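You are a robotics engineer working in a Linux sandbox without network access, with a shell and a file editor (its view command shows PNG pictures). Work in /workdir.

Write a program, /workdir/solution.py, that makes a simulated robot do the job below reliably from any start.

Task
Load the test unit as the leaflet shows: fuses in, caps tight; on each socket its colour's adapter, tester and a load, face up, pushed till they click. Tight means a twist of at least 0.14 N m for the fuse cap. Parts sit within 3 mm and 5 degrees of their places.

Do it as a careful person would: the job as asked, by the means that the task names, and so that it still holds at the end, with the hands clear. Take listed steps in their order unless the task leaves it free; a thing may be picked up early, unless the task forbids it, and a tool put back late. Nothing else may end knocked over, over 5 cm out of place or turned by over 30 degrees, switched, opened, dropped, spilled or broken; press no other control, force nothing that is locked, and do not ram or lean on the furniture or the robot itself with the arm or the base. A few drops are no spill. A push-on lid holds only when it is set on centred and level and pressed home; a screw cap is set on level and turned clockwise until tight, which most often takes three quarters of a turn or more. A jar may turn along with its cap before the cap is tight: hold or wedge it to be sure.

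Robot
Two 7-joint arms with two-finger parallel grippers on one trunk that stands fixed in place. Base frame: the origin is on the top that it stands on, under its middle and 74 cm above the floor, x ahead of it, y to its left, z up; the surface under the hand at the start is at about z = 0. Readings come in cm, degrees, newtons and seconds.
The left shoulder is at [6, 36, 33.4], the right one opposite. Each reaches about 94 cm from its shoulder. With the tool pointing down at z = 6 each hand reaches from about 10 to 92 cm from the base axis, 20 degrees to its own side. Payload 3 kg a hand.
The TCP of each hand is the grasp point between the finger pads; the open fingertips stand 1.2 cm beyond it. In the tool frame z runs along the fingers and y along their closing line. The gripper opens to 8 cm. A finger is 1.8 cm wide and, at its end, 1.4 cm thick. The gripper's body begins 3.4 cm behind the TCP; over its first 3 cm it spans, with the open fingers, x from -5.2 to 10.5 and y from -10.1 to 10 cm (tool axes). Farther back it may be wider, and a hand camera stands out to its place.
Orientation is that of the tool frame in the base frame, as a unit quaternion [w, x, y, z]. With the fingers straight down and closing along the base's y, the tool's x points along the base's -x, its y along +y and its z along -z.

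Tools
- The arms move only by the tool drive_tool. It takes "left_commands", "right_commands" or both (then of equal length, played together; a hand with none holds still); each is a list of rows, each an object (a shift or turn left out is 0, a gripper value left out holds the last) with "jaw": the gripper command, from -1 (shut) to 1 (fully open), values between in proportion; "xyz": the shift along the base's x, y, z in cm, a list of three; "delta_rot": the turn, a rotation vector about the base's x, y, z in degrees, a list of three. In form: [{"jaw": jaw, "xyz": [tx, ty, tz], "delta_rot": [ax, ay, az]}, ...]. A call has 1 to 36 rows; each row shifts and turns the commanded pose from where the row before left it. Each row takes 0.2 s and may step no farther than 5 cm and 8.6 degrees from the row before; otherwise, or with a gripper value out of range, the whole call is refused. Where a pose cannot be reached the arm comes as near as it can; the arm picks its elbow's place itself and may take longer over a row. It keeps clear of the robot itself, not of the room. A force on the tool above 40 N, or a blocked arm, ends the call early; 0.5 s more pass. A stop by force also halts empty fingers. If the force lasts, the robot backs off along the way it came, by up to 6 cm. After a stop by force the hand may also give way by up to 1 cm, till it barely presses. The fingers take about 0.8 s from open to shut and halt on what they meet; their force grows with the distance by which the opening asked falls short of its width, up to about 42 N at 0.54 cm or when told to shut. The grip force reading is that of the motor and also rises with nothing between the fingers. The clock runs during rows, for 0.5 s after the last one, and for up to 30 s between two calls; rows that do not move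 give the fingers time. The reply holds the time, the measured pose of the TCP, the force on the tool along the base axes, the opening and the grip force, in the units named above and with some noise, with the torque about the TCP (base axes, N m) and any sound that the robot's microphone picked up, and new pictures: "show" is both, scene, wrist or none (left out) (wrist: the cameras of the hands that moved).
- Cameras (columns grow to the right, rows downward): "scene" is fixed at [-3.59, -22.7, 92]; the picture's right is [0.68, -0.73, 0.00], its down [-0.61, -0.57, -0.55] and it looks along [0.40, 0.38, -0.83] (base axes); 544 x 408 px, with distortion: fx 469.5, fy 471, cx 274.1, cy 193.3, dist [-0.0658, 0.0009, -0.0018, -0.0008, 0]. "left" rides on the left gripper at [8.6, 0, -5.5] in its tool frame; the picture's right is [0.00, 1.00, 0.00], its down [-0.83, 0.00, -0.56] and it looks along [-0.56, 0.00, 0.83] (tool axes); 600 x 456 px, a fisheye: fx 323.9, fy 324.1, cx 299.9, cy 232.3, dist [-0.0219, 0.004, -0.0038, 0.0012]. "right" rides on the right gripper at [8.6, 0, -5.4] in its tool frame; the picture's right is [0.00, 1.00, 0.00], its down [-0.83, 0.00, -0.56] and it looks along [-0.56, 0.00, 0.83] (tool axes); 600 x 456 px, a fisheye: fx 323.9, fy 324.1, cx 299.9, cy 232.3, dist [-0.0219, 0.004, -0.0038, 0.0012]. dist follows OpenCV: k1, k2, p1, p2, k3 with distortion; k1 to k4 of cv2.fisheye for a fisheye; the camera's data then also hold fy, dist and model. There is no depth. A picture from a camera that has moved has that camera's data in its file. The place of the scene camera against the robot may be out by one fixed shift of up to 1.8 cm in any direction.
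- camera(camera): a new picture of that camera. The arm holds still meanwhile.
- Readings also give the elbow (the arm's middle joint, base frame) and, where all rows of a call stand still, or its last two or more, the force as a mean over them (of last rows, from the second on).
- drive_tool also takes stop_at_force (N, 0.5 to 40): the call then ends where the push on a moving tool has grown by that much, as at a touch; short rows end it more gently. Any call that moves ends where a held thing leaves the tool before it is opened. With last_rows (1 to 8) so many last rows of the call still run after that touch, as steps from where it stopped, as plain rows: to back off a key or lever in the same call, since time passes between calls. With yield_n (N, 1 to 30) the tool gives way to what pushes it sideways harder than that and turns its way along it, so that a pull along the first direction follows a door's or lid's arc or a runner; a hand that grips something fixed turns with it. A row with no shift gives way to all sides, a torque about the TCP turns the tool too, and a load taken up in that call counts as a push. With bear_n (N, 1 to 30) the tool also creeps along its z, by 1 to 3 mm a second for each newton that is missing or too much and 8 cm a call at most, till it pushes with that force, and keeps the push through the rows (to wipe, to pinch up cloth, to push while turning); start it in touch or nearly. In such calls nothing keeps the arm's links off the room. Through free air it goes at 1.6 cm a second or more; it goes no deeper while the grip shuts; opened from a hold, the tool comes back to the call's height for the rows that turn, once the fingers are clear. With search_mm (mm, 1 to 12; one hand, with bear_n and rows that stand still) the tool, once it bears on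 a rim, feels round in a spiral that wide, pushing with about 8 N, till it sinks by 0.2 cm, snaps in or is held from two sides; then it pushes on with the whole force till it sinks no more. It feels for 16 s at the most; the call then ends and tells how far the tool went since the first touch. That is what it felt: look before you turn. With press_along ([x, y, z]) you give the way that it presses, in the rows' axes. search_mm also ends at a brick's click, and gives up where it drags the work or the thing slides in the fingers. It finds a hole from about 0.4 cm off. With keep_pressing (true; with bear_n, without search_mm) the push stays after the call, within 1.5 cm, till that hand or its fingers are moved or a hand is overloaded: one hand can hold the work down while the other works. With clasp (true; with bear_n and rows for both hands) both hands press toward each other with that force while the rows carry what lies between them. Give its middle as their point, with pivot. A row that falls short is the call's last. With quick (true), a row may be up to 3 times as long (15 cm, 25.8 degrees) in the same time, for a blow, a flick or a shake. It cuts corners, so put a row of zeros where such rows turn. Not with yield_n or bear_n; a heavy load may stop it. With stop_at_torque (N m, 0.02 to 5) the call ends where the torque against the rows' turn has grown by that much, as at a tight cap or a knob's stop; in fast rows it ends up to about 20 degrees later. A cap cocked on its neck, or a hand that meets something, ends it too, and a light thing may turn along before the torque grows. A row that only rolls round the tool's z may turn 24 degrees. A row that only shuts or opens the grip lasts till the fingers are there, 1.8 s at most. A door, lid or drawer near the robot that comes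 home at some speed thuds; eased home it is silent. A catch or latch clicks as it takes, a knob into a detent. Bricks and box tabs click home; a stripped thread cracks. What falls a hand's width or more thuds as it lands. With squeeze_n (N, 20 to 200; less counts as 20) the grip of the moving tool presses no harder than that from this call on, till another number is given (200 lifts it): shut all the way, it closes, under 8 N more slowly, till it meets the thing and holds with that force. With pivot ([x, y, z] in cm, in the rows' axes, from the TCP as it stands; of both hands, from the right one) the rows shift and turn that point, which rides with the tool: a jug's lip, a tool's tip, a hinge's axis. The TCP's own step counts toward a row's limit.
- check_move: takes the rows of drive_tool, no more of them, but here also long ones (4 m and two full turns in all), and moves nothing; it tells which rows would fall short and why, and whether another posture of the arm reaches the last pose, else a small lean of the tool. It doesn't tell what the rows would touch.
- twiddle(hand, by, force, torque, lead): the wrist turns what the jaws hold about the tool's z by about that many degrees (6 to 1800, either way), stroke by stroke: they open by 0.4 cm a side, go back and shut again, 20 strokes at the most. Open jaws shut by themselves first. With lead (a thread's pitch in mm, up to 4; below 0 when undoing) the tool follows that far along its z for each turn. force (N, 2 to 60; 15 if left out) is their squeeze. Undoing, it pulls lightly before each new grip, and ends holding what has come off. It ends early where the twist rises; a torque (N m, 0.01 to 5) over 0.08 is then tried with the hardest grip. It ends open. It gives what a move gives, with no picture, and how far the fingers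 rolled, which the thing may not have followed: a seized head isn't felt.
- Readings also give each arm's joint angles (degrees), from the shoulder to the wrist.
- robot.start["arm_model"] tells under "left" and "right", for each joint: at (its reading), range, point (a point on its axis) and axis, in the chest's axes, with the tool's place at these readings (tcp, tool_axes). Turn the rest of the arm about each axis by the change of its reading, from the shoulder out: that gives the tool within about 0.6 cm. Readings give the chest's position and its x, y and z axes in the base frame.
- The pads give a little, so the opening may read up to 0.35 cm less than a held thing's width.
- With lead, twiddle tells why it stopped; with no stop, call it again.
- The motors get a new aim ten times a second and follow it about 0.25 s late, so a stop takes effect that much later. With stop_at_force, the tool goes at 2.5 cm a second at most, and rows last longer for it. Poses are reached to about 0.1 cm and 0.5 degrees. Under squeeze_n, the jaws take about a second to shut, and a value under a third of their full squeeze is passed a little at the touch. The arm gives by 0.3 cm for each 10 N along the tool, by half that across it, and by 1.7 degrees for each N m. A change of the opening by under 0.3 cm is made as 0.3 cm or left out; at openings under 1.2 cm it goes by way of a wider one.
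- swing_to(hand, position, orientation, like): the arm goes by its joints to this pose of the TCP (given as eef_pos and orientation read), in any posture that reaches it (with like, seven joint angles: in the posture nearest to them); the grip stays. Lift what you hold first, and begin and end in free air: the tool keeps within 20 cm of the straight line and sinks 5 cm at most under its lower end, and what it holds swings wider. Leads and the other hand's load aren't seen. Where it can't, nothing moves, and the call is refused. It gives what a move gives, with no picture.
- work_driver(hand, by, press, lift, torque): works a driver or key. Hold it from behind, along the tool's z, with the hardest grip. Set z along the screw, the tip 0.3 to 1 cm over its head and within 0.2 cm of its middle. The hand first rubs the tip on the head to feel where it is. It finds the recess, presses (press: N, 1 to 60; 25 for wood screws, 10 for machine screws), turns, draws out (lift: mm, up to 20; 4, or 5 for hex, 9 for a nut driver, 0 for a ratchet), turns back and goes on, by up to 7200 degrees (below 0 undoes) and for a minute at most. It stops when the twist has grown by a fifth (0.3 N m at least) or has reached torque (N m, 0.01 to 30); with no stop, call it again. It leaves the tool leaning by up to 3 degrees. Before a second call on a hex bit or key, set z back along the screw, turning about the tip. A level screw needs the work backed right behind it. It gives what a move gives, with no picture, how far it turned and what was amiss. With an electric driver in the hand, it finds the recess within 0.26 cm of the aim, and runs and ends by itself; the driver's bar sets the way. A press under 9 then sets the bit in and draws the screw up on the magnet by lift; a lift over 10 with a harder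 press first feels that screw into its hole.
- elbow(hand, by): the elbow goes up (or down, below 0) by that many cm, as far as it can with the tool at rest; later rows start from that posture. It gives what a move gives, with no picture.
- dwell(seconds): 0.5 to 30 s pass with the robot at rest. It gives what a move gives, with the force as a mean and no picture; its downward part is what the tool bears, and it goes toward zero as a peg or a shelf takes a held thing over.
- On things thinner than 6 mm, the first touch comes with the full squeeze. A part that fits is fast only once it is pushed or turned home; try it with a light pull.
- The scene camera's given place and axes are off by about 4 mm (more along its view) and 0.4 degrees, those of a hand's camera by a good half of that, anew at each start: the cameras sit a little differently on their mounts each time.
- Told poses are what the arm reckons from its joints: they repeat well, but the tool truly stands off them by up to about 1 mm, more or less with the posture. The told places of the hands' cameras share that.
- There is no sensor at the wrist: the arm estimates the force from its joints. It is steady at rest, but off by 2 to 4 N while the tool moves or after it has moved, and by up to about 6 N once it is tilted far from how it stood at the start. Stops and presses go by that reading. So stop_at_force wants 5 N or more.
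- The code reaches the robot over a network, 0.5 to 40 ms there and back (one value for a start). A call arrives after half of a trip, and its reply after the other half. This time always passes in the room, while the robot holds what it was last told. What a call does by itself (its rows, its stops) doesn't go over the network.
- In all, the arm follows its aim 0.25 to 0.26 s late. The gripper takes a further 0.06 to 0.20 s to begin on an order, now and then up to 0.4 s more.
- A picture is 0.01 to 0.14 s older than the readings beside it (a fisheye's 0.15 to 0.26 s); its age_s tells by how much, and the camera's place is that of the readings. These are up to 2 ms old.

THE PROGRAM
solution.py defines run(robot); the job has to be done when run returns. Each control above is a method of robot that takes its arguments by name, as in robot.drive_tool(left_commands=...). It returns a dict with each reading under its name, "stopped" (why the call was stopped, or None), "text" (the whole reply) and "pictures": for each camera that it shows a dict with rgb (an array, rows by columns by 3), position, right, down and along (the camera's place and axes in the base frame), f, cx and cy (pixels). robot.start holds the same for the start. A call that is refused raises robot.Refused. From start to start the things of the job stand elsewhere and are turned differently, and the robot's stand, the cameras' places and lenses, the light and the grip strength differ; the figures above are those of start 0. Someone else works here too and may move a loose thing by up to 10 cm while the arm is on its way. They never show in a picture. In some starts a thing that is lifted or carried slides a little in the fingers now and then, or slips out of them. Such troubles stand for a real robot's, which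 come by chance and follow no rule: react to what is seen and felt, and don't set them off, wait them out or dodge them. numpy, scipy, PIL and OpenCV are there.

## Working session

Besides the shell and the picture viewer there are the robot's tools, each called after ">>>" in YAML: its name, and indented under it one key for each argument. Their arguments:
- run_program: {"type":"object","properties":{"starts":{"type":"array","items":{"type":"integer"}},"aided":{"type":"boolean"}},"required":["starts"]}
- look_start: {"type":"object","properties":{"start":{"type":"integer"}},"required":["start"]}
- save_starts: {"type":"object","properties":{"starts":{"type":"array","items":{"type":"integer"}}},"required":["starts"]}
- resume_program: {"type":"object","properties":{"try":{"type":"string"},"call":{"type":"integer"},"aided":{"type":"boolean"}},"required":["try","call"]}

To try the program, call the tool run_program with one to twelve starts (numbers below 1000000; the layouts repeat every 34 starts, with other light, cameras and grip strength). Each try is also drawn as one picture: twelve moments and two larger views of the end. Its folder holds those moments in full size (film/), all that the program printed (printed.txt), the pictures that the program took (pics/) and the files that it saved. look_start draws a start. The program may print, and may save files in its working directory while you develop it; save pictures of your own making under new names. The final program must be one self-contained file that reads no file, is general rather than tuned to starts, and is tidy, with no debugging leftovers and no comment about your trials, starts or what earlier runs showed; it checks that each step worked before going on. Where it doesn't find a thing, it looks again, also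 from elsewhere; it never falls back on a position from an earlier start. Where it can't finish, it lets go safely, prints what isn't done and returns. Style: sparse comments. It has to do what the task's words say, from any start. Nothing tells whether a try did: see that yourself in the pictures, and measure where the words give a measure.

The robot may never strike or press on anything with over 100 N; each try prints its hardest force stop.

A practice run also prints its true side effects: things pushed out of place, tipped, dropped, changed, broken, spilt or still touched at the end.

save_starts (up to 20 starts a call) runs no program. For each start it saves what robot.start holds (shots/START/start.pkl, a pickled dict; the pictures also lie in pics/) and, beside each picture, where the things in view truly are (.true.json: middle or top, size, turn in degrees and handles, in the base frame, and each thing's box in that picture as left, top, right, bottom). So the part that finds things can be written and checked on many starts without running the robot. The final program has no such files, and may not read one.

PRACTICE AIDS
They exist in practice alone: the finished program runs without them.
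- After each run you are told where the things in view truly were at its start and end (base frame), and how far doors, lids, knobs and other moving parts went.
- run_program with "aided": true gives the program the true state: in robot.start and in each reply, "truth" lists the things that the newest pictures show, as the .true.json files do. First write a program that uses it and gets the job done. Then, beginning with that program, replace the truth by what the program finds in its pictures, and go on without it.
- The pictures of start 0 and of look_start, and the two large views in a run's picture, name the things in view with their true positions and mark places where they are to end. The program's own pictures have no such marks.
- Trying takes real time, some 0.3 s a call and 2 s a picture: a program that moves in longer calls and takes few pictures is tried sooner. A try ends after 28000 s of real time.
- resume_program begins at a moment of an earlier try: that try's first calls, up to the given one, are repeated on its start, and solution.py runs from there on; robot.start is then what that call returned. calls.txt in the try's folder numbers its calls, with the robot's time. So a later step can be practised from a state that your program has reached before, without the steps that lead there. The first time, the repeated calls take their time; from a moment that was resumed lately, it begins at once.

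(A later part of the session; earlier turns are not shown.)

```bash
cd /workdir && cat src/c_shape.py src/d_parts.py
```

```text
# What is larger inside an outline than outside, as weights of red, green and blue; "any" has no sign.
SIGNALS = {"red": (1, -0.5, -0.5), "yellow": (0.5, 0.5, -1), "green": (-0.5, 1, -0.5), "blue": (-0.5, -0.5, 1),
           "gold": (0.7, 0.3, -1), "dark": (-0.33, -0.33, -0.33), "any": (0.33, 0.33, 0.33)}


class Shape:
    """Points on a thing's edges. An edge shows when just one of the two faces beside it is turned to the camera."""

    def __init__(self):
        self.samples, self.signless = np.zeros((0, 6, 3)), np.zeros(0, bool)

    def edge(self, a, b, faces, inside, signal, at=None):
        a, b = np.array(a, float), np.array(b, float)
        count = max(1, round(np.linalg.norm(b - a) / 0.3))
        at = np.linspace(0, 1, count + 2)[1:-1] if at is None else at
        rows = [(a + t * (b - a), unit_vector(b - a), *faces, inside, SIGNALS[signal]) for t in at]
        self.samples = np.concatenate([self.samples, rows])
        self.signless = np.r_[self.signless, [signal == "any"] * len(rows)]
        return self

    def mark(self, low, high, normal, signal, sign=1):
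        """A flat rectangle on a face; with sign -1 the signal lies round it."""
        first, second = np.flatnonzero(np.equal(normal, 0))
        corners = np.array([low, low, high, high], float)
        corners[1, first], corners[3, first] = high[first], low[first]
        for a, b in zip(corners, np.roll(corners, -1, 0)):
            middle = (a + b) / 2
            self.edge(a, b, (normal, (0, 0, 0)), middle + sign * (corners.mean(0) - middle), signal)
        return self

    def prism(self, section, axis, low, high, signal, ends=("solid", "solid")):
        """A convex body along an axis. An end is solid, a border to another colour, or left out."""
        along, ring = np.eye(3)[axis], np.insert(section, axis, 0, 1)
        after = np.roll(ring, -1, 0)
        normals = unit_vector(np.cross(after - ring, along))
        normals *= np.sign((normals * ring).sum(1))[:, None]
        middle = along * (low + high) / 2
        for a, b, before, normal in zip(ring, after, np.roll(normals, 1, 0), normals):
            self.edge(a + low * along, a + high * along, (before, normal), middle, signal)
            for end, place, sign in zip(ends, (low, high), (-1, 1)):
                if end:
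                    face, inside = (sign * along, middle) if end == "solid" else ((0, 0, 0), (a + b) / 2 + middle)
                    self.edge(a + place * along, b + place * along, (normal, face), inside, signal)
        return self

    def match(self, view, frame, reach, level):
        """Looks across each edge that should show for the step in the picture that belongs to it."""
        points, tangents, first, second, inside, weights = np.moveaxis(self.samples, 1, 0)
        sight = frame.local((0, 0, 0)) - points
        pixels = view.lens(frame(points))
        shows = (((first * sight).sum(1) > 0) != ((second * sight).sum(1) > 0)) & view.sees(pixels, level)
        points, pixels, weights, signless = points[shows], pixels[shows], weights[shows], self.signless[shows]
        across = unit_vector(view.lens(frame(points + 0.01 * tangents[shows])) - pixels)[:, ::-1] * (1, -1)
        across *= np.where(((view.lens(frame(inside[shows])) - pixels) * across).sum(1) < 0, -1, 1)[:, None]
        offsets = np.arange(-reach - 1.5, reach + 1.6, 0.5)
        line = view.sample(view.rgb, pixels[:, None] + offsets[:, None] * across[:, None])
        signal, light = (line * weights[:, None]).sum(2), line.mean(2)
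        step = signal[:, 4:] - signal[:, :-4]
        step[signless] = abs(step[signless])
        before, peak, after, offsets = step[:, :-2], step[:, 1:-1], step[:, 2:], offsets[3:-3]
        contrast = peak / (light[:, 3:-3] + 25) * ((peak >= before) & (peak > after))
        best = np.arange(len(points)), (np.sqrt(contrast.clip(0)) / (1 + (offsets / reach) ** 2)).argmax(1)
        before, peak, after = before[best], peak[best], after[best]
        offset = offsets[best[1]] + 0.25 * (before - after) / np.minimum(before - 2 * peak + after, -1e-6)
        trust = ramp(contrast[best], 0.015, 0.06)
        return points, across, pixels + (offset * (trust > 0))[:, None] * across, trust


def fit(shape, views, place, spread, reaches=(6, 3, 2), level=2, start=None):
    """Fits a shape's edges to the views. place(step, view) is its frame in the camera's axes.

    Returns the step, which is expected to lie within the spread, and the share of edges that were found.
    """
    step, spread = np.zeros(len(spread)) if start is None else np.array(start, float), np.array(spread, float)
    for reach in reaches:
        found = [shape.match(view, place(step, view), reach, level) for view in views]
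        trust = np.concatenate([match[3] for match in found])
        if len(trust) < 12:
            return step, 0.0

        def misses(step):
            return np.concatenate([((view.lens(place(step, view)(points)) - target) * across).sum(1)
                                   for view, (points, across, target, _) in zip(views, found)])

        miss = misses(step)
        slopes = np.transpose([(misses(step + 1e-3 * d) - miss) * 1e3 for d in np.diag(spread)])
        change = np.zeros(len(step))
        for _ in range(5):
            weighted = slopes.T * trust / (1 + ((miss + slopes @ change) / (0.3 * reach)) ** 2) / 2
            change = -np.linalg.solve(weighted @ slopes + np.eye(len(step)), weighted @ miss + step / spread)
        step = step + change * spread
    return step, float(np.mean(trust * ramp(abs(miss + slopes @ change), 1.6, 0.8)))


def rounded(half_width, half_height, radius):
    angles = np.radians(np.arange(4)[:, None] * 90 + np.linspace(0, 90, 4 if radius else 1)).ravel()
    middles = np.repeat([(1, 1), (-1, 1), (-1, -1), (1, -1)], len(angles) // 4, 0)
    return middles * (half_width - radius, half_height - radius) + radius * np.c_[np.cos(angles), np.sin(angles)]


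def circle(radius):
    angles = np.radians(np.arange(0, 360, 15))
    return radius * np.c_[np.cos(angles), np.sin(angles)]


def unit_shape(channels=range(4)):
    shape = Shape()
    for channel, (x0, x1, half, z) in itertools.product(channels, UNIT_MARKS):
        y = CHANNEL_Y[channel]
        shape.mark((x0, y - half, z), (x1, y + half, z), (0, 0, 1), COLOURS[channel])
    return shape


def pad_shape():
    shape = Shape()
    for side in (-1, 1):
        inner, outer = 4.1 * side, 4.97 * side
        corners = [(-1.07, inner, -0.43), (-1.07, outer, -0.43), (0.9, outer, -0.43), (0.9, outer, 0.98),
                   (0.9, inner, 0.98)]
        for a, b in zip(corners, corners[1:]):
            shape.edge(a, b, ((1, 0, 0), (0, 0, 0)), (0.9, inner, -0.2), "dark", np.linspace(0.2, 0.8, 6))
    return shape


def calibrate(views, unit):
    """The unit's frame, the error of the camera's mount and the support for both.

    The open finger pads tell where the camera sits; the unit, seen from several sides, tells how it is turned.
    """
    def pads(step, view):
        return view.told.nudged(step).inverse() @ view.tool

    def camera(step, view):
        return view.tool.nudged([0, 0, 0, *step[4:]]) @ pads(seat, view).inverse()

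    def marks(step, view):
        return camera(step, view).inverse() @ unit.nudged([*step[:3], 0, 0, step[3]])

    shape, spread = pad_shape(), (0.25, 0.25, 0.35, 0.2, 0.2, 0.2)
    tries = [fit(shape, views[::3], pads, spread, (10, 6, 4), 1, np.r_[offset * (0.4, 0.4, 0.7), 0, 0, 0])
             for offset in grid(*[(-1, 0, 1)] * 3).reshape(-1, 3)]
    seat, sure = fit(shape, views, pads, spread, (4, 3), 1, max(tries, key=lambda found: found[1])[0])
    step, support = fit(unit_shape(), views, marks, (1, 1, 0.03, 2, 0.2, 0.2, 0.03), (14, 8, 4, 3, 2))
    mount = views[0].told.inverse() @ camera(step, views[0])
    return Frame.flat(*unit(step[:3])[:2], 0, unit.yaw + step[3]), mount, min(sure, support)


def fit_flat(shape, views, frame, spread=(0.5, 0.5, 0.1, 10), reaches=(6, 3, 2), level=2):
    """Fits a thing that stands level, by x, y, z and yaw."""
    def moved(step):
        return frame.nudged([*step[:3], 0, 0, step[3]])

    step, support = fit(shape, views, lambda step, view: view.camera.inverse() @ moved(step), spread, reaches, level)
    return moved(step), support


# Plugs lie along x with the origin in the front face; fuses and caps stand along z on their origin.
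# size: the body as low and high corner. nose: the plug's length. grip: the TCP in the part's axes.
Kind = collections.namedtuple("Kind", "size nose grip")
KINDS = {
    "fuse": Kind(((-0.5, -0.5, 0), (0.5, 0.5, 3.8)), 0, (0, 0, 3.4)),
    "cap": Kind(((-1.4, -1.4, 0), (1.4, 1.4, 2.8)), 0, (0, 0, 2.4)),
    "adapter": Kind(((-5.0, -2.2, -1.4), (0, 2.2, 1.4)), 1.6, (-3.3, 0, 0.5)),
    "tester": Kind(((-5.5, -1.2, -0.8), (0, 1.2, 0.8)), 1.2, (-3.5, 0, 0.6)),
    "load": Kind(((-4.0, -1.4, -1.0), (0, 1.4, 1.0)), 1.2, (-2.4, 0, 0.5)),
}


@functools.cache
def part_shape(kind, colour):
    shape, rear = Shape(), (-1, 0, 0)
    if kind == "fuse":
        return shape.prism(circle(0.48), 2, 0, 3.75, "any")
    if kind == "cap":
        return shape.prism(circle(1.41), 2, 0, 2.7, "dark")
    if kind == "adapter":
        section = rounded(2.155, 1.385, 0.42)
        shape.prism(section, 0, -3.73, 0, colour, ("border", "solid"))
        shape.prism(section, 0, -4.93, -3.73, "any", ("solid", None))
        return shape.mark((-4.93, -0.64, -0.16), (-4.93, 0.64, 0.25), rear, "dark")
    if kind == "tester":
        shape.prism(rounded(1.166, 0.765, 0.16), 0, -5.5, 0, colour)
        shape.mark((-4.34, -0.83, 0.765), (-0.96, 0.83, 0.765), (0, 0, 1), colour, -1)
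        return shape.mark((-5.5, -0.63, -0.18), (-5.5, 0.63, 0.23), rear, colour, -1)
    return shape.prism(rounded(1.384, 0.975, 0), 0, -4.07, 0, "gold")


def skin(low, high, spacing):
    points = grid(*[np.linspace(a, b, int((b - a) / spacing) + 2) for a, b in zip(low, high)]).reshape(-1, 3)
    return points[((points == low) | (points == high)).any(1)]


def box_distance(points, frame, low, high, radius=0.0):
    """The signed distance to a box whose upright edges are rounded."""
    x, y, z = (abs(frame.local(points) - np.add(low, high) / 2) - np.subtract(high, low) / 2 + (radius, radius, 0)).T
    side = np.hypot(x.clip(0), y.clip(0)) + np.maximum(x, y).clip(None, 0) - radius
    return np.hypot(side.clip(0), z.clip(0)) + np.maximum(side, z).clip(None, 0)


class Part:
    def __init__(self, kind, colour, frame, score=0.0):
        self.kind, self.colour, self.frame, self.score = kind, colour, frame, score
        self.size, self.nose, self.grip = KINDS[kind]
        self.shape, self.centre = part_shape(kind, colour), np.mean(self.size, 0)

    @property
    def middle(self):
        return self.frame(self.centre)

    @property
    def points(self):
        """Points on its surface, in its own axes."""
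        return skin(self.size[0], np.add(self.size[1], (self.nose, 0, 0)), 0.8)

    def distance(self, points):
        if not self.nose:
            return box_distance(points, self.frame, *self.size, self.size[1][0])
        half = self.size[1][1] / 2
        return np.minimum(box_distance(points, self.frame, *self.size),
                          box_distance(points, self.frame, (0, -half, -0.3), (self.nose, half, 0.3)))

    def settled(self, yaw):
        """Puts the part on the table or on a sheet that lies there; a round one gets the given yaw."""
        x, y, z = self.frame.origin
        floor = -self.size[0][2]
        self.frame = Frame.flat(x, y, np.clip(z, floor, floor + 0.2), self.frame.yaw if self.nose else yaw)
        return self

    def __str__(self):
        return f"{self.colour or ''} {self.kind}".strip()


def block(length, width, gap, weight):
    """A stamp for a filled rectangle with nothing round it."""
    x, y = length / 2, width / 2
    rim = [(-x, x, y + gap, y + gap + 0.7), (-x, x, -y - gap - 0.7, -y - gap),
           (x + gap, x + gap + 0.7, -y, y), (-x - gap - 0.7, -x - gap, -y, y)]
    return [(1, 0.2 - x, x - 0.2, 0.2 - y, y - 0.2)] + [(-weight / 4, *box) for box in rim]


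def blobs(views, kind, colour, xs, ys, cell):
    """Per place on the table, how much it looks like the middle of a part, and at which yaw."""
    def layer(name, *heights):
        return np.min([plan_view(views, name, grid(xs, ys, [z])[:, :, 0]) for z in heights], 0)

    if kind == "fuse":
        image, boxes = layer("speck", 0.5, 1.2, 2.6, 3.4) + layer("glint", 3.8), block(0.9, 0.9, 0.5, 0.9)
    elif kind == "cap":
        image, boxes = layer("dark", 0.6, 2.6), block(2.3, 2.3, 0.35, 0.9)
    elif kind == "adapter":
        image, boxes = layer(colour, 2.9), block(3.7, 4.3, 0.4, 1.6)
    elif kind == "tester":
        image, boxes = layer(colour, 1.6), block(5.7, 2.6, 0.4, 1.2) + [(-0.6, -1.25, 1.25, -0.5, 0.5)]
    else:
        image, boxes = layer("gold", 1.6), block(4.0, 2.8, 0.4, 1.6)
    scores = np.array([cv2.filter2D(image, -1, stamp(boxes, yaw, cell))
                       for yaw in range(0, 180 if KINDS[kind].nose else 1, 10)])
    return scores.max(0), 10 * scores.argmax(0)


def shows_plug(views, frame):
    """How well the tip of a USB plug shows in front of a part."""
    tip, corners = Shape(), [(0.5, -0.6, 0.22), (1.2, -0.6, 0.22), (1.2, 0.6, 0.22), (0.5, 0.6, 0.22)]
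    for a, b in zip(corners, corners[1:]):
        tip.edge(a, b, ((0, 0, 1), (0, 0, 0)), (0.8, 0, 0.22), "any", (0.2, 0.4, 0.6, 0.8))
    return fit_flat(tip, views, frame, (0.1, 0.05, 0.05, 1), (2, 2))[1]


def shows_glass(views, frame):
    """How much a rod looks like a fuse: pale, warmer in tone than what lies beside it, and standing free."""
    marks = []
    for view in views:
        side = unit_vector(np.cross(view.camera.origin - frame.origin, frame.axes[:, 2]))
        axis = frame(np.outer(np.linspace(0.5, 3.5, 7), (0, 0, 1)))
        pixels = view.pixel(axis[:, None] + np.outer((-1.1, -0.85, -0.2, 0.2, 0.85, 1.1), side))
        left, rod, right = view.sample(view.rgb, pixels).reshape(7, 3, 2, 3).mean(2).transpose(1, 0, 2)
        warmth = [(strip[:, 0] - strip[:, 2]) / (strip.mean(1) + 20) for strip in (left, rod, right)]
        warm = ramp(warmth[1] - np.maximum(warmth[0], warmth[2]), 0, 0.04)
        alone = ramp(abs(left - right).mean(1) / (rod.mean(1) + 20), 0.25, 0.05)
        pale = view.sample(view.colour("plain"), pixels)[:, 2:4].mean(1) / 255
        marks += list(((warm + alone) / 2 + (pale - 1))[view.sees(pixels).all(1)])
    return np.mean(marks or [0])


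def find_parts(views, kind, colour, low, high):
    """The parts of a kind between two corners of the table, likeliest first."""
    cell, (size, nose, *_) = 0.25, KINDS[kind]
    xs, ys = (np.arange(a, b, cell) for a, b in zip(low, high))
    strength, yaws = blobs(views, kind, colour, xs, ys, cell)
    peaks = np.argwhere((strength == ndimage.maximum_filter(strength, 7)) & (strength > 0.08))
    peaks = sorted(peaks, key=lambda peak: -strength[tuple(peak)])[:{"fuse": 80, "cap": 24, "load": 8}.get(kind, 3)]
    found = []
    for i, j in peaks:
        place = np.array([xs[i], ys[j], -size[0][2]])
        near = [view for view in views if view.sees(view.pixel(place[None]))[0]]
        near = sorted(near, key=lambda view: np.linalg.norm(view.camera.origin - place))[:5]
        tries = []
        for flip in range(0, 360, {"adapter": 90, "tester": 180, "load": 180}.get(kind, 360)) if near else ():
            front = 1.85 if kind == "adapter" else -np.mean(size, 0)[0]
            frame = Frame.flat(*place, yaws[i, j] + flip) @ Frame((front, 0, 0))
            frame, score = fit_flat(part_shape(kind, colour), near, frame, (0.5, 0.5, 0.1, 8),
                                    (14, 9, 5, 3, 2) if kind == "cap" else (7, 4, 3, 2))
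            if kind == "fuse":
                score = 0.6 * score + 0.4 * shows_glass(near, frame) + 0.1 * plan_view(near, "glint", frame([[0, 0, 3.8]]))[0]
            plug = shows_plug(near, frame) if kind in ("tester", "load") else 0
            tries.append((score + plug, Part(kind, colour, frame, score * ramp(strength[i, j], -0.1, 0.2))))
        found += [max(tries, key=lambda one: one[0])[1]] if tries else []
    parts = []
    for part in sorted(found, key=lambda part: -part.score):
        if all(np.linalg.norm(part.middle - other.middle) > 1.8 * size[1][1] for other in parts):
            parts.append(part)
    return parts
```

```bash
cd /workdir && cat src/e_room.py src/m_arm.py src/n_plan.py
```

```text
def height_map(views, xs, ys):
    """How high things stand on the table: at a thing's own height, its edges fall together in all views."""
    def sights(z):
        points = np.float32(grid(xs, ys, [z])[:, :, 0])
        for view in views:
            pixels, near = view.pixel(points), 1100 / ((points - view.camera.origin) ** 2).sum(-1)
            yield pixels, np.float32(cv2.erode(np.uint8(view.sees(pixels)), np.ones((3, 3))) * np.minimum(1, near ** 2))

    levels, layers = np.arange(0, 13, 0.6), []
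    best = [np.zeros(view.free.shape, np.float32) for view in views]
    for z in levels:
        seen, total, alone = list(sights(z)), 0, 0
        for view, (pixels, weight) in zip(views, seen):
            image = np.log(cv2.GaussianBlur(view.sample(view.rgb, pixels), (0, 0), 0.7) + 25)
            slope = np.dstack([cv2.Sobel(image, -1, 1, 0), cv2.Sobel(image, -1, 0, 1)])
            slope *= (weight / np.sqrt((slope ** 2).sum(2) + 1))[..., None]
            total, alone = total + slope, alone + (slope ** 2).sum(2)
        pairs = sum(weight for _, weight in seen) ** 2 - sum(weight ** 2 for _, weight in seen)
        layers.append(cv2.GaussianBlur(((total ** 2).sum(2) - alone) / (pairs + 0.3), (0, 0), 1))
        for image, (pixels, weight) in zip(best, seen):
            some = (weight > 0) & (layers[-1] > 0.1)
            np.maximum.at(image, tuple(np.int32(pixels[some] + 0.5).T[::-1]), layers[-1][some])
    best, height = [cv2.dilate(image, np.ones((3, 3))) for image in best], np.zeros(layers[0].shape)
    for z, layer in zip(levels, layers):
        seen = list(sights(z))
        rival = sum(weight * View.sample(image, pixels) for image, (pixels, weight) in zip(best, seen))
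        height[layer > np.maximum(0.35, 0.9 * rival / (sum(weight for _, weight in seen) + 1e-3))] = z
    return height


@functools.cache
def hand_points(opening):
    finger = skin((-0.9, 0, -3.4), (0.9, 1.4, 1.2), 0.4)
    finger[:, 1] += opening / 2 + 0.58 * (-0.6 - finger[:, 2]).clip(0)
    body = [skin(low, high, 0.8 if high[2] > -5 else 1.7) for low, high in hand_boxes(opening)[4:]]
    wrist = [np.insert(circle(4.8), 2, z, 1) for z in np.arange(-26, -10, 2)]
    return np.vstack([finger, finger * (1, -1, 1), *body, *wrist])


def risk(gaps):
    return np.sum(12 * np.exp(-gaps.clip(0) / 0.12) + 2 * np.exp(-gaps / 0.5) + 0.3 * np.exp(-gaps / 2))


class Room:
    """What the hand has to keep clear of: the parts, and a distance field of all that stays where it is."""
    CELL = np.array([0.35, 0.35, 0.7])

    def __init__(self, unit, arms):
        self.unit, self.loose, self.fitted = unit, [], {}
        self.low = unit.origin + (-48, -54, 0)
        self.xs, self.ys, self.zs = map(np.arange, self.low, unit.origin + (26, 54, 37), self.CELL)
        self.table = grid(self.xs, self.ys, [0]).reshape(-1, 3)
        slope = unit @ Frame((6.5, 0, 0), turn("y", 31))
        boxes = [(unit, (0, -13.95, 0), (2, 13.95, 5.35)), (unit, (2, -15.5, 0), (8.4, 15.5, 5.85)),  # the unit
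                 (unit, (9, -22.3, 0), (30, 22.3, 5.8)), (slope, (0, -21.7, 6.5), (30, 21.7, 37)),  # its leaflet
                 (slope, (0.9, -90, 0), (30, -38.7, 37)), (slope, (0.5, 43.7, 0), (30, 90, 37)),  # the stands beside it
                 (Frame(), (-6.5, -6.5, 0), (6.5, 6.5, 4), 6.5), (Frame(), (-4, -4, 0), (4, 4, 90), 4)]  # the post
        boxes += [(Frame.flat(*arm.shoulder[:2]), (-7.3, -7.3, 0), (7.3, 7.3, 40), 7.3) for arm in arms]
        self.fixed = np.array([np.float32(np.min([box_distance(self.table + (0, 0, z), *box) for box in boxes], 0))
                               for z in self.zs]).T.reshape(len(self.xs), len(self.ys), -1)
        self.field, self.bare = self.fixed.copy(), None

    @property
    def parts(self):
        return self.loose + list(self.fitted.values())

    def map_clutter(self, views):
        """Maps what stands on the table besides the known things, and how far the table is bare."""
        height = height_map(views, self.xs, self.ys)
        bare = plan_view(views, "bare", self.table.reshape(*height.shape, 3)) > 0.6
        known = self.fixed[:, :, 3] < 2.5
        for part in self.parts:
            known |= part.distance(self.table + (0, 0, part.middle[2])).reshape(bare.shape) < 1.2
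        self.bare = ndimage.distance_transform_edt(ndimage.binary_closing(bare | known, iterations=2), self.CELL[0])
        height[bare | known | (height < 1)] = 0
        for top, least in ((8, 150), (3.3, 40)):  # small, tall patches are mismatches
            patches = ndimage.label(height > top)[0]
            height[(patches > 0) & (np.bincount(patches.ravel())[patches] < least)] = 0
        height = ndimage.rank_filter(height, -5, 3)
        self.field[:] = self.fixed
        for top in np.unique(height)[1:]:
            beside = ndimage.distance_transform_edt(height < top, self.CELL[0]) - 0.5
            for level, z in enumerate(self.zs):
                distance = np.hypot(beside.clip(0), z - top - 0.2) if z > top + 0.2 else beside
                self.field[:, :, level] = np.minimum(self.field[:, :, level], distance)

    def has_place_for(self, part):
        """Whether a part that seems to be there would stand free of the unit and the other parts."""
        middle = part.middle[None]
        clear = ndimage.map_coordinates(self.fixed, self.cells(middle), order=1, mode="nearest")[0] > -1.5 * (not part.nose)
        return clear and all(other.distance(middle * (1, 1, 0) + (0, 0, other.middle[2]))[0] > 0.3 for other in self.parts)

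    def cells(self, points):
        return ((points - self.low) / self.CELL).T

    def clearance(self, points):
        return ndimage.map_coordinates(self.field, self.cells(points), order=1, mode="nearest")

    def gaps(self, points, parts):
        """The least distance of the points to the things that stay, and to each part that is near."""
        gaps, points = [self.clearance(points).min() - 0.1], points[points[:, 2] < 11]
        for part in parts if len(points) else ():
            near = abs(points - part.middle).max(1) < 6
            if near.any():
                gaps.append(part.distance(points[near]).min())
        return np.array(gaps)


class Arm:
    """One arm. Rows are steps from the commanded pose, so that pose is kept here as `aim`."""

    def __init__(self, robot, side):
        self.robot, self.side, self.reply = robot, side, robot.start
        model = robot.start["arm_model"][side]
        self.shoulder = np.add(model["point"][0], robot.start["chest position"])
        low, high = model["range"][6]
        self.sense = np.sign(model["axis"][0][2])
        self.mid_roll, self.half_roll = -self.sense * (low + high) / 2, (high - low) / 2
        self.aim = self.frame
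        self.mount = Frame()

    def read(self, name):
        return self.reply[f"{self.side}_{name}"]

    @property
    def frame(self):
        w, x, y, z = self.read("orientation")
        return Frame(self.read("eef_pos"), Rotation.from_quat([x, y, z, w]).as_matrix())

    @property
    def pose(self):
        return np.r_[self.aim.origin, Rotation.from_matrix(self.aim.axes @ DOWN).as_euler("ZYX", degrees=True)]

    @property
    def clicked(self):
        return "snap" in str(self.reply.get("heard"))

    def look(self):
        picture = self.robot.camera(camera=self.side)["pictures"][self.side]
        view = View(picture, self.read("grip_width"), self.mount)
        view.tool = self.frame
        return view

    def polar(self, pose):
        """The pose with the wrist's radius and bearing from the shoulder for x and y, and the wrist's roll for yaw."""
        x, y, _ = Frame.tool(pose)((0, 0, -WRIST)) - self.shoulder
        bearing = math.degrees(math.atan2(y, x))
        return math.hypot(x, y), bearing, pose[2], wrap(pose[3] - bearing - self.mid_roll) + self.mid_roll, *pose[4:]

    def reaches(self, pose):
        """A quick estimate, from how far the forearm's end is from the shoulder."""
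        tool = Frame.tool(pose)
        span = tool((0, 0, -WRIST)) - self.shoulder
        along, roll = span @ tool.axes[:, 2], pose[3] - math.degrees(math.atan2(span[1], span[0]))
        distance = math.hypot(along, math.sqrt(max(0, span @ span - along ** 2)) - 8.8)
        return 21.3 < distance < 70 and abs(wrap(roll - self.mid_roll)) < self.half_roll - 10

    def arc(self, start, goal):
        """Poses that take the wrist round the shoulder, which keeps it out of the arm's dead zone."""
        poses = []
        for radius, bearing, z, roll, *lean in np.linspace(self.polar(start), self.polar(goal), 25)[1:]:
            wrist = Frame.tool((*self.shoulder + radius * turn("z", bearing)[:, 0], bearing + roll, *lean))
            poses.append(np.array([*wrist((0, 0, WRIST))[:2], z, bearing + roll, *lean]))
        return poses

    def rows(self, poses, step=4.8, spin=8.4):
        """Evenly filled rows along the polyline through the poses."""
        frames = [self.aim] + [Frame.tool(pose) for pose in poses]
        places = np.array([f.origin for f in frames])
        turns = Rotation.from_matrix([f.axes for f in frames])
        cost = np.maximum(np.linalg.norm(np.diff(places, axis=0), axis=1) / step,
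                          np.degrees((turns[1:] * turns[:-1].inv()).magnitude()) / spin)
        clock = np.r_[0, np.cumsum(np.where(cost > 1.2, np.ceil(cost), cost + 1e-6))]
        ticks = np.linspace(0, clock[-1], int(np.ceil(clock[-1] - 1e-3)) + 1 + (clock[-1] <= 1e-3))
        places = np.transpose([np.interp(ticks, clock, c) for c in places.T])
        turns = Slerp(clock, turns)(ticks)
        steps = zip(np.diff(places, axis=0), (turns[1:] * turns[:-1].inv()).as_rotvec(degrees=True))
        return [{"xyz": shift.tolist(), "delta_rot": angles.tolist()} for shift, angles in steps]

    def can_follow(self, poses):
        rows = self.rows(poses, 15, 25)
        reply = self.robot.check_move(**{f"{self.side}_commands": rows[:36]})
        return "every row is in reach" in reply["text"]

    def send(self, rows, **options):
        """Plays the rows and returns why they ended early, or None."""
        for first in range(0, len(rows), 36):
            start, chunk = self.aim, rows[first:first + 36]
            self.reply = self.robot.drive_tool(**{f"{self.side}_commands": chunk}, **options)
            for row in chunk:
                spin = Rotation.from_rotvec(row.get("delta_rot", (0, 0, 0)), degrees=True).as_matrix()
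                self.aim = Frame(self.aim.origin + row.get("xyz", 0), spin @ self.aim.axes)
            stopped = self.reply["stopped"] or ("out of reach" if "out of reach" in self.reply["text"] else None)
            if stopped and "stop_at_force" in options and "now the measured" not in stopped:
                way = unit_vector(self.aim.origin - start.origin)
                self.aim = Frame(start.origin + way * ((self.frame.origin - start.origin) @ way), start.axes)
            elif stopped or "bear_n" in options:
                self.aim = self.frame
            if stopped:
                return stopped
        return None

    def move(self, *poses, step=4.8, spin=8.4, opening=None, rest=0, **options):
        if spin > 8.4 and np.linalg.norm(self.aim.axes[:, 2] - Frame.tool(poses[-1]).axes[:, 2]) > 1e-4:
            spin = 8.4  # only a pure roll may be faster
        rows = self.rows(poses, step, spin) + [{}] * rest
        if opening is not None:
            rows[0]["jaw"] = opening / 4 - 1
        stopped = self.send(rows, **options)
        if rest and not stopped:  # at rest in free air, the reading shows how far the aim has drifted
            drift = self.aim.inverse() @ self.frame
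            self.aim = self.aim.nudged(0.7 * np.r_[drift.origin, Rotation.from_matrix(drift.axes).as_rotvec(True)])
        return stopped

    def unwind(self):
        """Rows let the joints twist against each other; this brings them back to the plain posture."""
        joints = self.read("joint angles")
        if abs(joints[2]) < 28 and abs(joints[4]) < 100:
            return None
        _, bearing, _, roll, *_ = self.polar(self.pose)
        x, y, z, w = Rotation.from_matrix(self.aim.axes).as_quat().tolist()
        like = np.array([self.sense * bearing, joints[1], 0, joints[3], 0, joints[5], -self.sense * roll])
        try:
            self.reply = self.robot.swing_to(hand=self.side, position=self.aim.origin.tolist(),
                                             orientation=[w, x, y, z], like=like.tolist())
        except self.robot.Refused:
            return None
        if self.reply["stopped"]:
            self.aim = self.frame
        return self.reply["stopped"]

    def stand_by(self, bearing=None, pitch=0):
        """Draws the hand up and in; with a bearing, it then swings that far out to its own side."""
        radius, now, *_ = self.polar(self.pose)
        way = [np.r_[self.shoulder[:2] + min(radius, 42) * turn("z", now)[:2, 0], 35, 0, 0, 0]]
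        if bearing is not None:
            place = self.shoulder[:2] + 36 * turn("z", bearing * np.sign(self.shoulder[1]))[:2, 0]
            way += self.arc(way[0], np.r_[place, 38, 0, pitch, 0])
        self.move(*way, rest=1)


# hold: the tool's pose in the part's axes. direct: whether the part can be fitted when it is held so.
Grip = collections.namedtuple("Grip", "cost hold opening direct")
CARRY = 13.0
LOOK_HEIGHT = 3.6
RELAY_COST = 5.0


def tool_at(frame, hold):
    return np.r_[frame(hold[:3]), frame.yaw + hold[3], hold[4:]]


def raised(pose, by):
    return pose + (0, 0, by, 0, 0, 0)


def hover(pose):
    """The pose at carrying height from which the hand comes down; it leans back with the tool."""
    low = raised(pose, LOOK_HEIGHT)
    axis = Frame.tool(pose).axes[:, 2]
    return low + np.r_[axis * max(0, CARRY - low[2]) / axis[2], 0, 0, 0]


def descent(pose):
    return [hover(pose), raised(pose, LOOK_HEIGHT), pose]


@functools.cache
def grip_options(kind):
    """The ways to take a part that stands on the table, simplest first. Plugs may be taken askew or end to end."""
    (low, high), nose, (x, _, z) = KINDS[kind]
    middle, length = (low[0] + nose) / 2, nose - low[0]
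    if nose:
        turns = [(x + shift, yaw, high[1] + abs(wrap(yaw, 180)) / 45, 0.7 * abs(shift) + abs(wrap(yaw, 180)) / 20)
                 for yaw in (0, -20, 20, 160, 180, 200) for shift in (0, -0.8, 0.7, 1.4)]
        turns += [(middle, yaw + skew, length / 2 + abs(skew) / 50, 1.5 + abs(skew) / 15)
                  for yaw in (-90, 90) for skew in (0, -15, 15)]
    else:
        turns = [(shift, yaw, high[1], abs(yaw) / 300 + 2 * abs(shift))
                 for yaw in range(-180, 180, 15) for shift in ((0, -0.5) if abs(yaw) < 20 else (0,))]
    stances = [(lift, 0, gap, 0) for lift in (0, 0.5, 1.0) for gap in (0.75, 0.4)]
    stances += [(lift, 0, *fingers) for lift in (0, 0.5) for fingers in ((0.5, 0.3), (0.5, -0.3), (0.2, 0)) if nose]
    stances += [(0, bank, 0.7, 0) for bank in (-15, 15) if kind != "fuse"]
    options = []
    for (x, yaw, half, cost), pitch, (lift, bank, gap, side) in itertools.product(
            turns, (0, 8, 15, 25, 35, 45, 55, 65, -15), stances):
        opening = min(8, round(2 * (half + gap), 1))
        floor = low[2] + 0.2 - Frame.tool((0, 0, 0, 0, pitch, bank))(hand_points(opening))[:, 2].min()
        hold = np.array([x, side, max(z + lift, floor), yaw, pitch, bank], float)
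        if hold[2] < high[2] + 0.65:
            cost += abs(pitch) / 40 + abs(bank) / 10 + 1.5 * lift + abs(side)
            options.append(Grip(cost, hold, opening, not bank and not (nose and yaw)))
    return sorted(options, key=lambda grip: grip.cost)


class Planner:
    """Chooses grips, places to put things down and ways for one arm."""

    def __init__(self, arm, room):
        self.arm, self.room, self.avoid = arm, room, []

    def reaches(self, pose):
        return all(self.arm.reaches(one) for one in descent(pose) + [raised(hover(pose), 7)])

    def home(self, kind, channel):
        """The frame of a part that is fitted; a cap's before it is screwed down."""
        x, z = {"fuse": (HOLDER_X, 4.2), "cap": (HOLDER_X, 6.3), "adapter": (0, PORT_Z), "tester": (-5.0, PORT_Z),
                "load": (-10.55, PORT_Z)}[kind]
        return self.room.unit @ Frame((x, CHANNEL_Y[channel], z))

    def fits(self, part, grip, home):
        """Whether the part can be brought home in this grip."""
        x, _, z, _, pitch, _ = grip.hold
        if abs(pitch) > 35 or z > part.grip[2] + 0.55:
            return False
        pose, back = (tool_at(home @ Frame((-by, 0, 0)), (x, 0, z, 0, pitch, 0)) for by in (0, part.nose + 0.7))
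        if not all(self.arm.reaches(one) for one in (pose, back, raised(back, 9))):
            return False
        points = Frame.tool(pose)(hand_points(grip.opening))
        others = [other for other in self.room.fitted.values() if part.nose or other.kind == "cap"]
        return self.room.gaps(points[points[:, 2] > pose[2] + 0.5], others).min() > 0.4

    def grip(self, part, home, limit=np.inf):
        """The cheapest grip, or None. It costs more if the part has to be put down and taken anew."""
        best, fits = None, {}
        near = [other for other in self.room.parts if np.linalg.norm(other.middle - part.middle) < 18]
        for grip in grip_options(part.kind):
            if grip.cost >= limit:
                break
            key = tuple(grip.hold[::2])
            if grip.direct and key not in fits:
                fits[key] = home is None or self.fits(part, grip, home)
            pose, direct = tool_at(part.frame, grip.hold), grip.direct and fits[key]
            cost = grip.cost + RELAY_COST * (home is not None and not direct)
            if cost >= limit or not self.arm.reaches(pose):
                continue
            cost += self.risk(pose, grip.opening, near, limit - cost)
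            if cost < limit and self.reaches(pose):
                best, limit = grip._replace(cost=cost, direct=direct), cost
        return best

    def risk(self, pose, opening, parts, limit=np.inf):
        points = hand_points(opening)
        failures = sum(8 for bad in self.avoid if (abs(wrap(pose - bad)) < (0.8, 0.8, 0.3, 12, 7, 7)).all())
        rough = failures + risk(self.room.gaps(Frame.tool(pose)(points[::7]), []))
        if rough > limit:
            return rough
        gaps = self.room.gaps(Frame.tool(pose)(points), parts)
        gaps[0] = min(gaps[0], self.room.clearance(Frame.tool(hover(pose))(points[::3])).min() - 0.1)
        return failures + risk(gaps)

    def blockers(self, part, home):
        """The loose parts that would be in the way, or shut in, once this one is fitted."""
        if not part.nose:
            return []
        half = part.size[1][1] + 3.2
        lane = home(grid(np.linspace(part.size[0][0] - 4, 0, 12), np.linspace(-half, half, 12), [1 - PORT_Z]))
        return [other for other in self.room.loose
                if other is not part and other.distance(lane.reshape(-1, 3)).min() < 0]

    def spot(self, part, hold, opening, home):
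        """A bare place to put the held part, from where it can be taken well; with no home, one off the lanes."""
        room = self.room
        local = grid(np.arange(-32, 3, 1.5), np.arange(-33, 34, 1.5), [1.2]).reshape(-1, 3)
        places = room.unit(local)
        space = np.min([room.clearance(places)] + [other.distance(places) for other in room.parts], 0)
        space = np.minimum(space, 2 * ndimage.map_coordinates(room.bare, room.cells(places)[:2], order=1) - 2)
        costs = 20 * np.exp(-space / 2.5) + np.linalg.norm(local[:, :2] - (-12, 0), axis=1) / 8
        costs += 0.2 * (32 - np.linalg.norm(places[:, :2] - self.arm.shoulder[:2], axis=1)).clip(0)
        in_lanes = (local[:, 0] > -22.5) & (abs(local[:, 1]) < 19.5)
        allowed = (space > (4 if part.nose else 2.5)) & ~(in_lanes & (home is None))
        best, limit = None, 25
        for rank, index in enumerate(sorted(np.flatnonzero(allowed), key=lambda index: costs[index])):
            if limit < costs[index] + 2 + rank / 4:
                break
            for yaw in (0, -30, 30, -60, 60, -90, 90):
                frame = Frame.flat(*places[index, :2], -part.size[0][2], room.unit.yaw + yaw)
                frame = frame @ Frame((-part.centre[0], 0, 0))
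                pose, cost = tool_at(frame, hold), costs[index] + abs(yaw) / 30
                if cost + 1 < limit and self.reaches(pose):
                    cost += self.risk(pose, opening, room.parts, limit - cost)
                    again = self.grip(Part(part.kind, part.colour, frame), home, min(limit - cost, RELAY_COST))
                    if again:
                        best, limit = frame, cost + again.cost
        return best

    def route(self, goal, points):
        """The lowest way to a pose over the table on which these points of the hand keep clear."""
        ways = []
        for height in (CARRY, 20, 28, 37):
            ends = [raised(pose, max(0, height - pose[2])) for pose in (self.arm.pose, goal)]
            way = [ends[0], *self.arm.arc(*ends)]
            gaps = [self.room.clearance(Frame.tool(pose)(points)).min() for pose in way]
            ways.append((min(gaps), way + [goal]))
            if min(gaps) > min(2.0, gaps[0] - 0.2, gaps[-1] - 0.2):
                return way + [goal]
        return max(ways, key=lambda way: way[0])[1]
```

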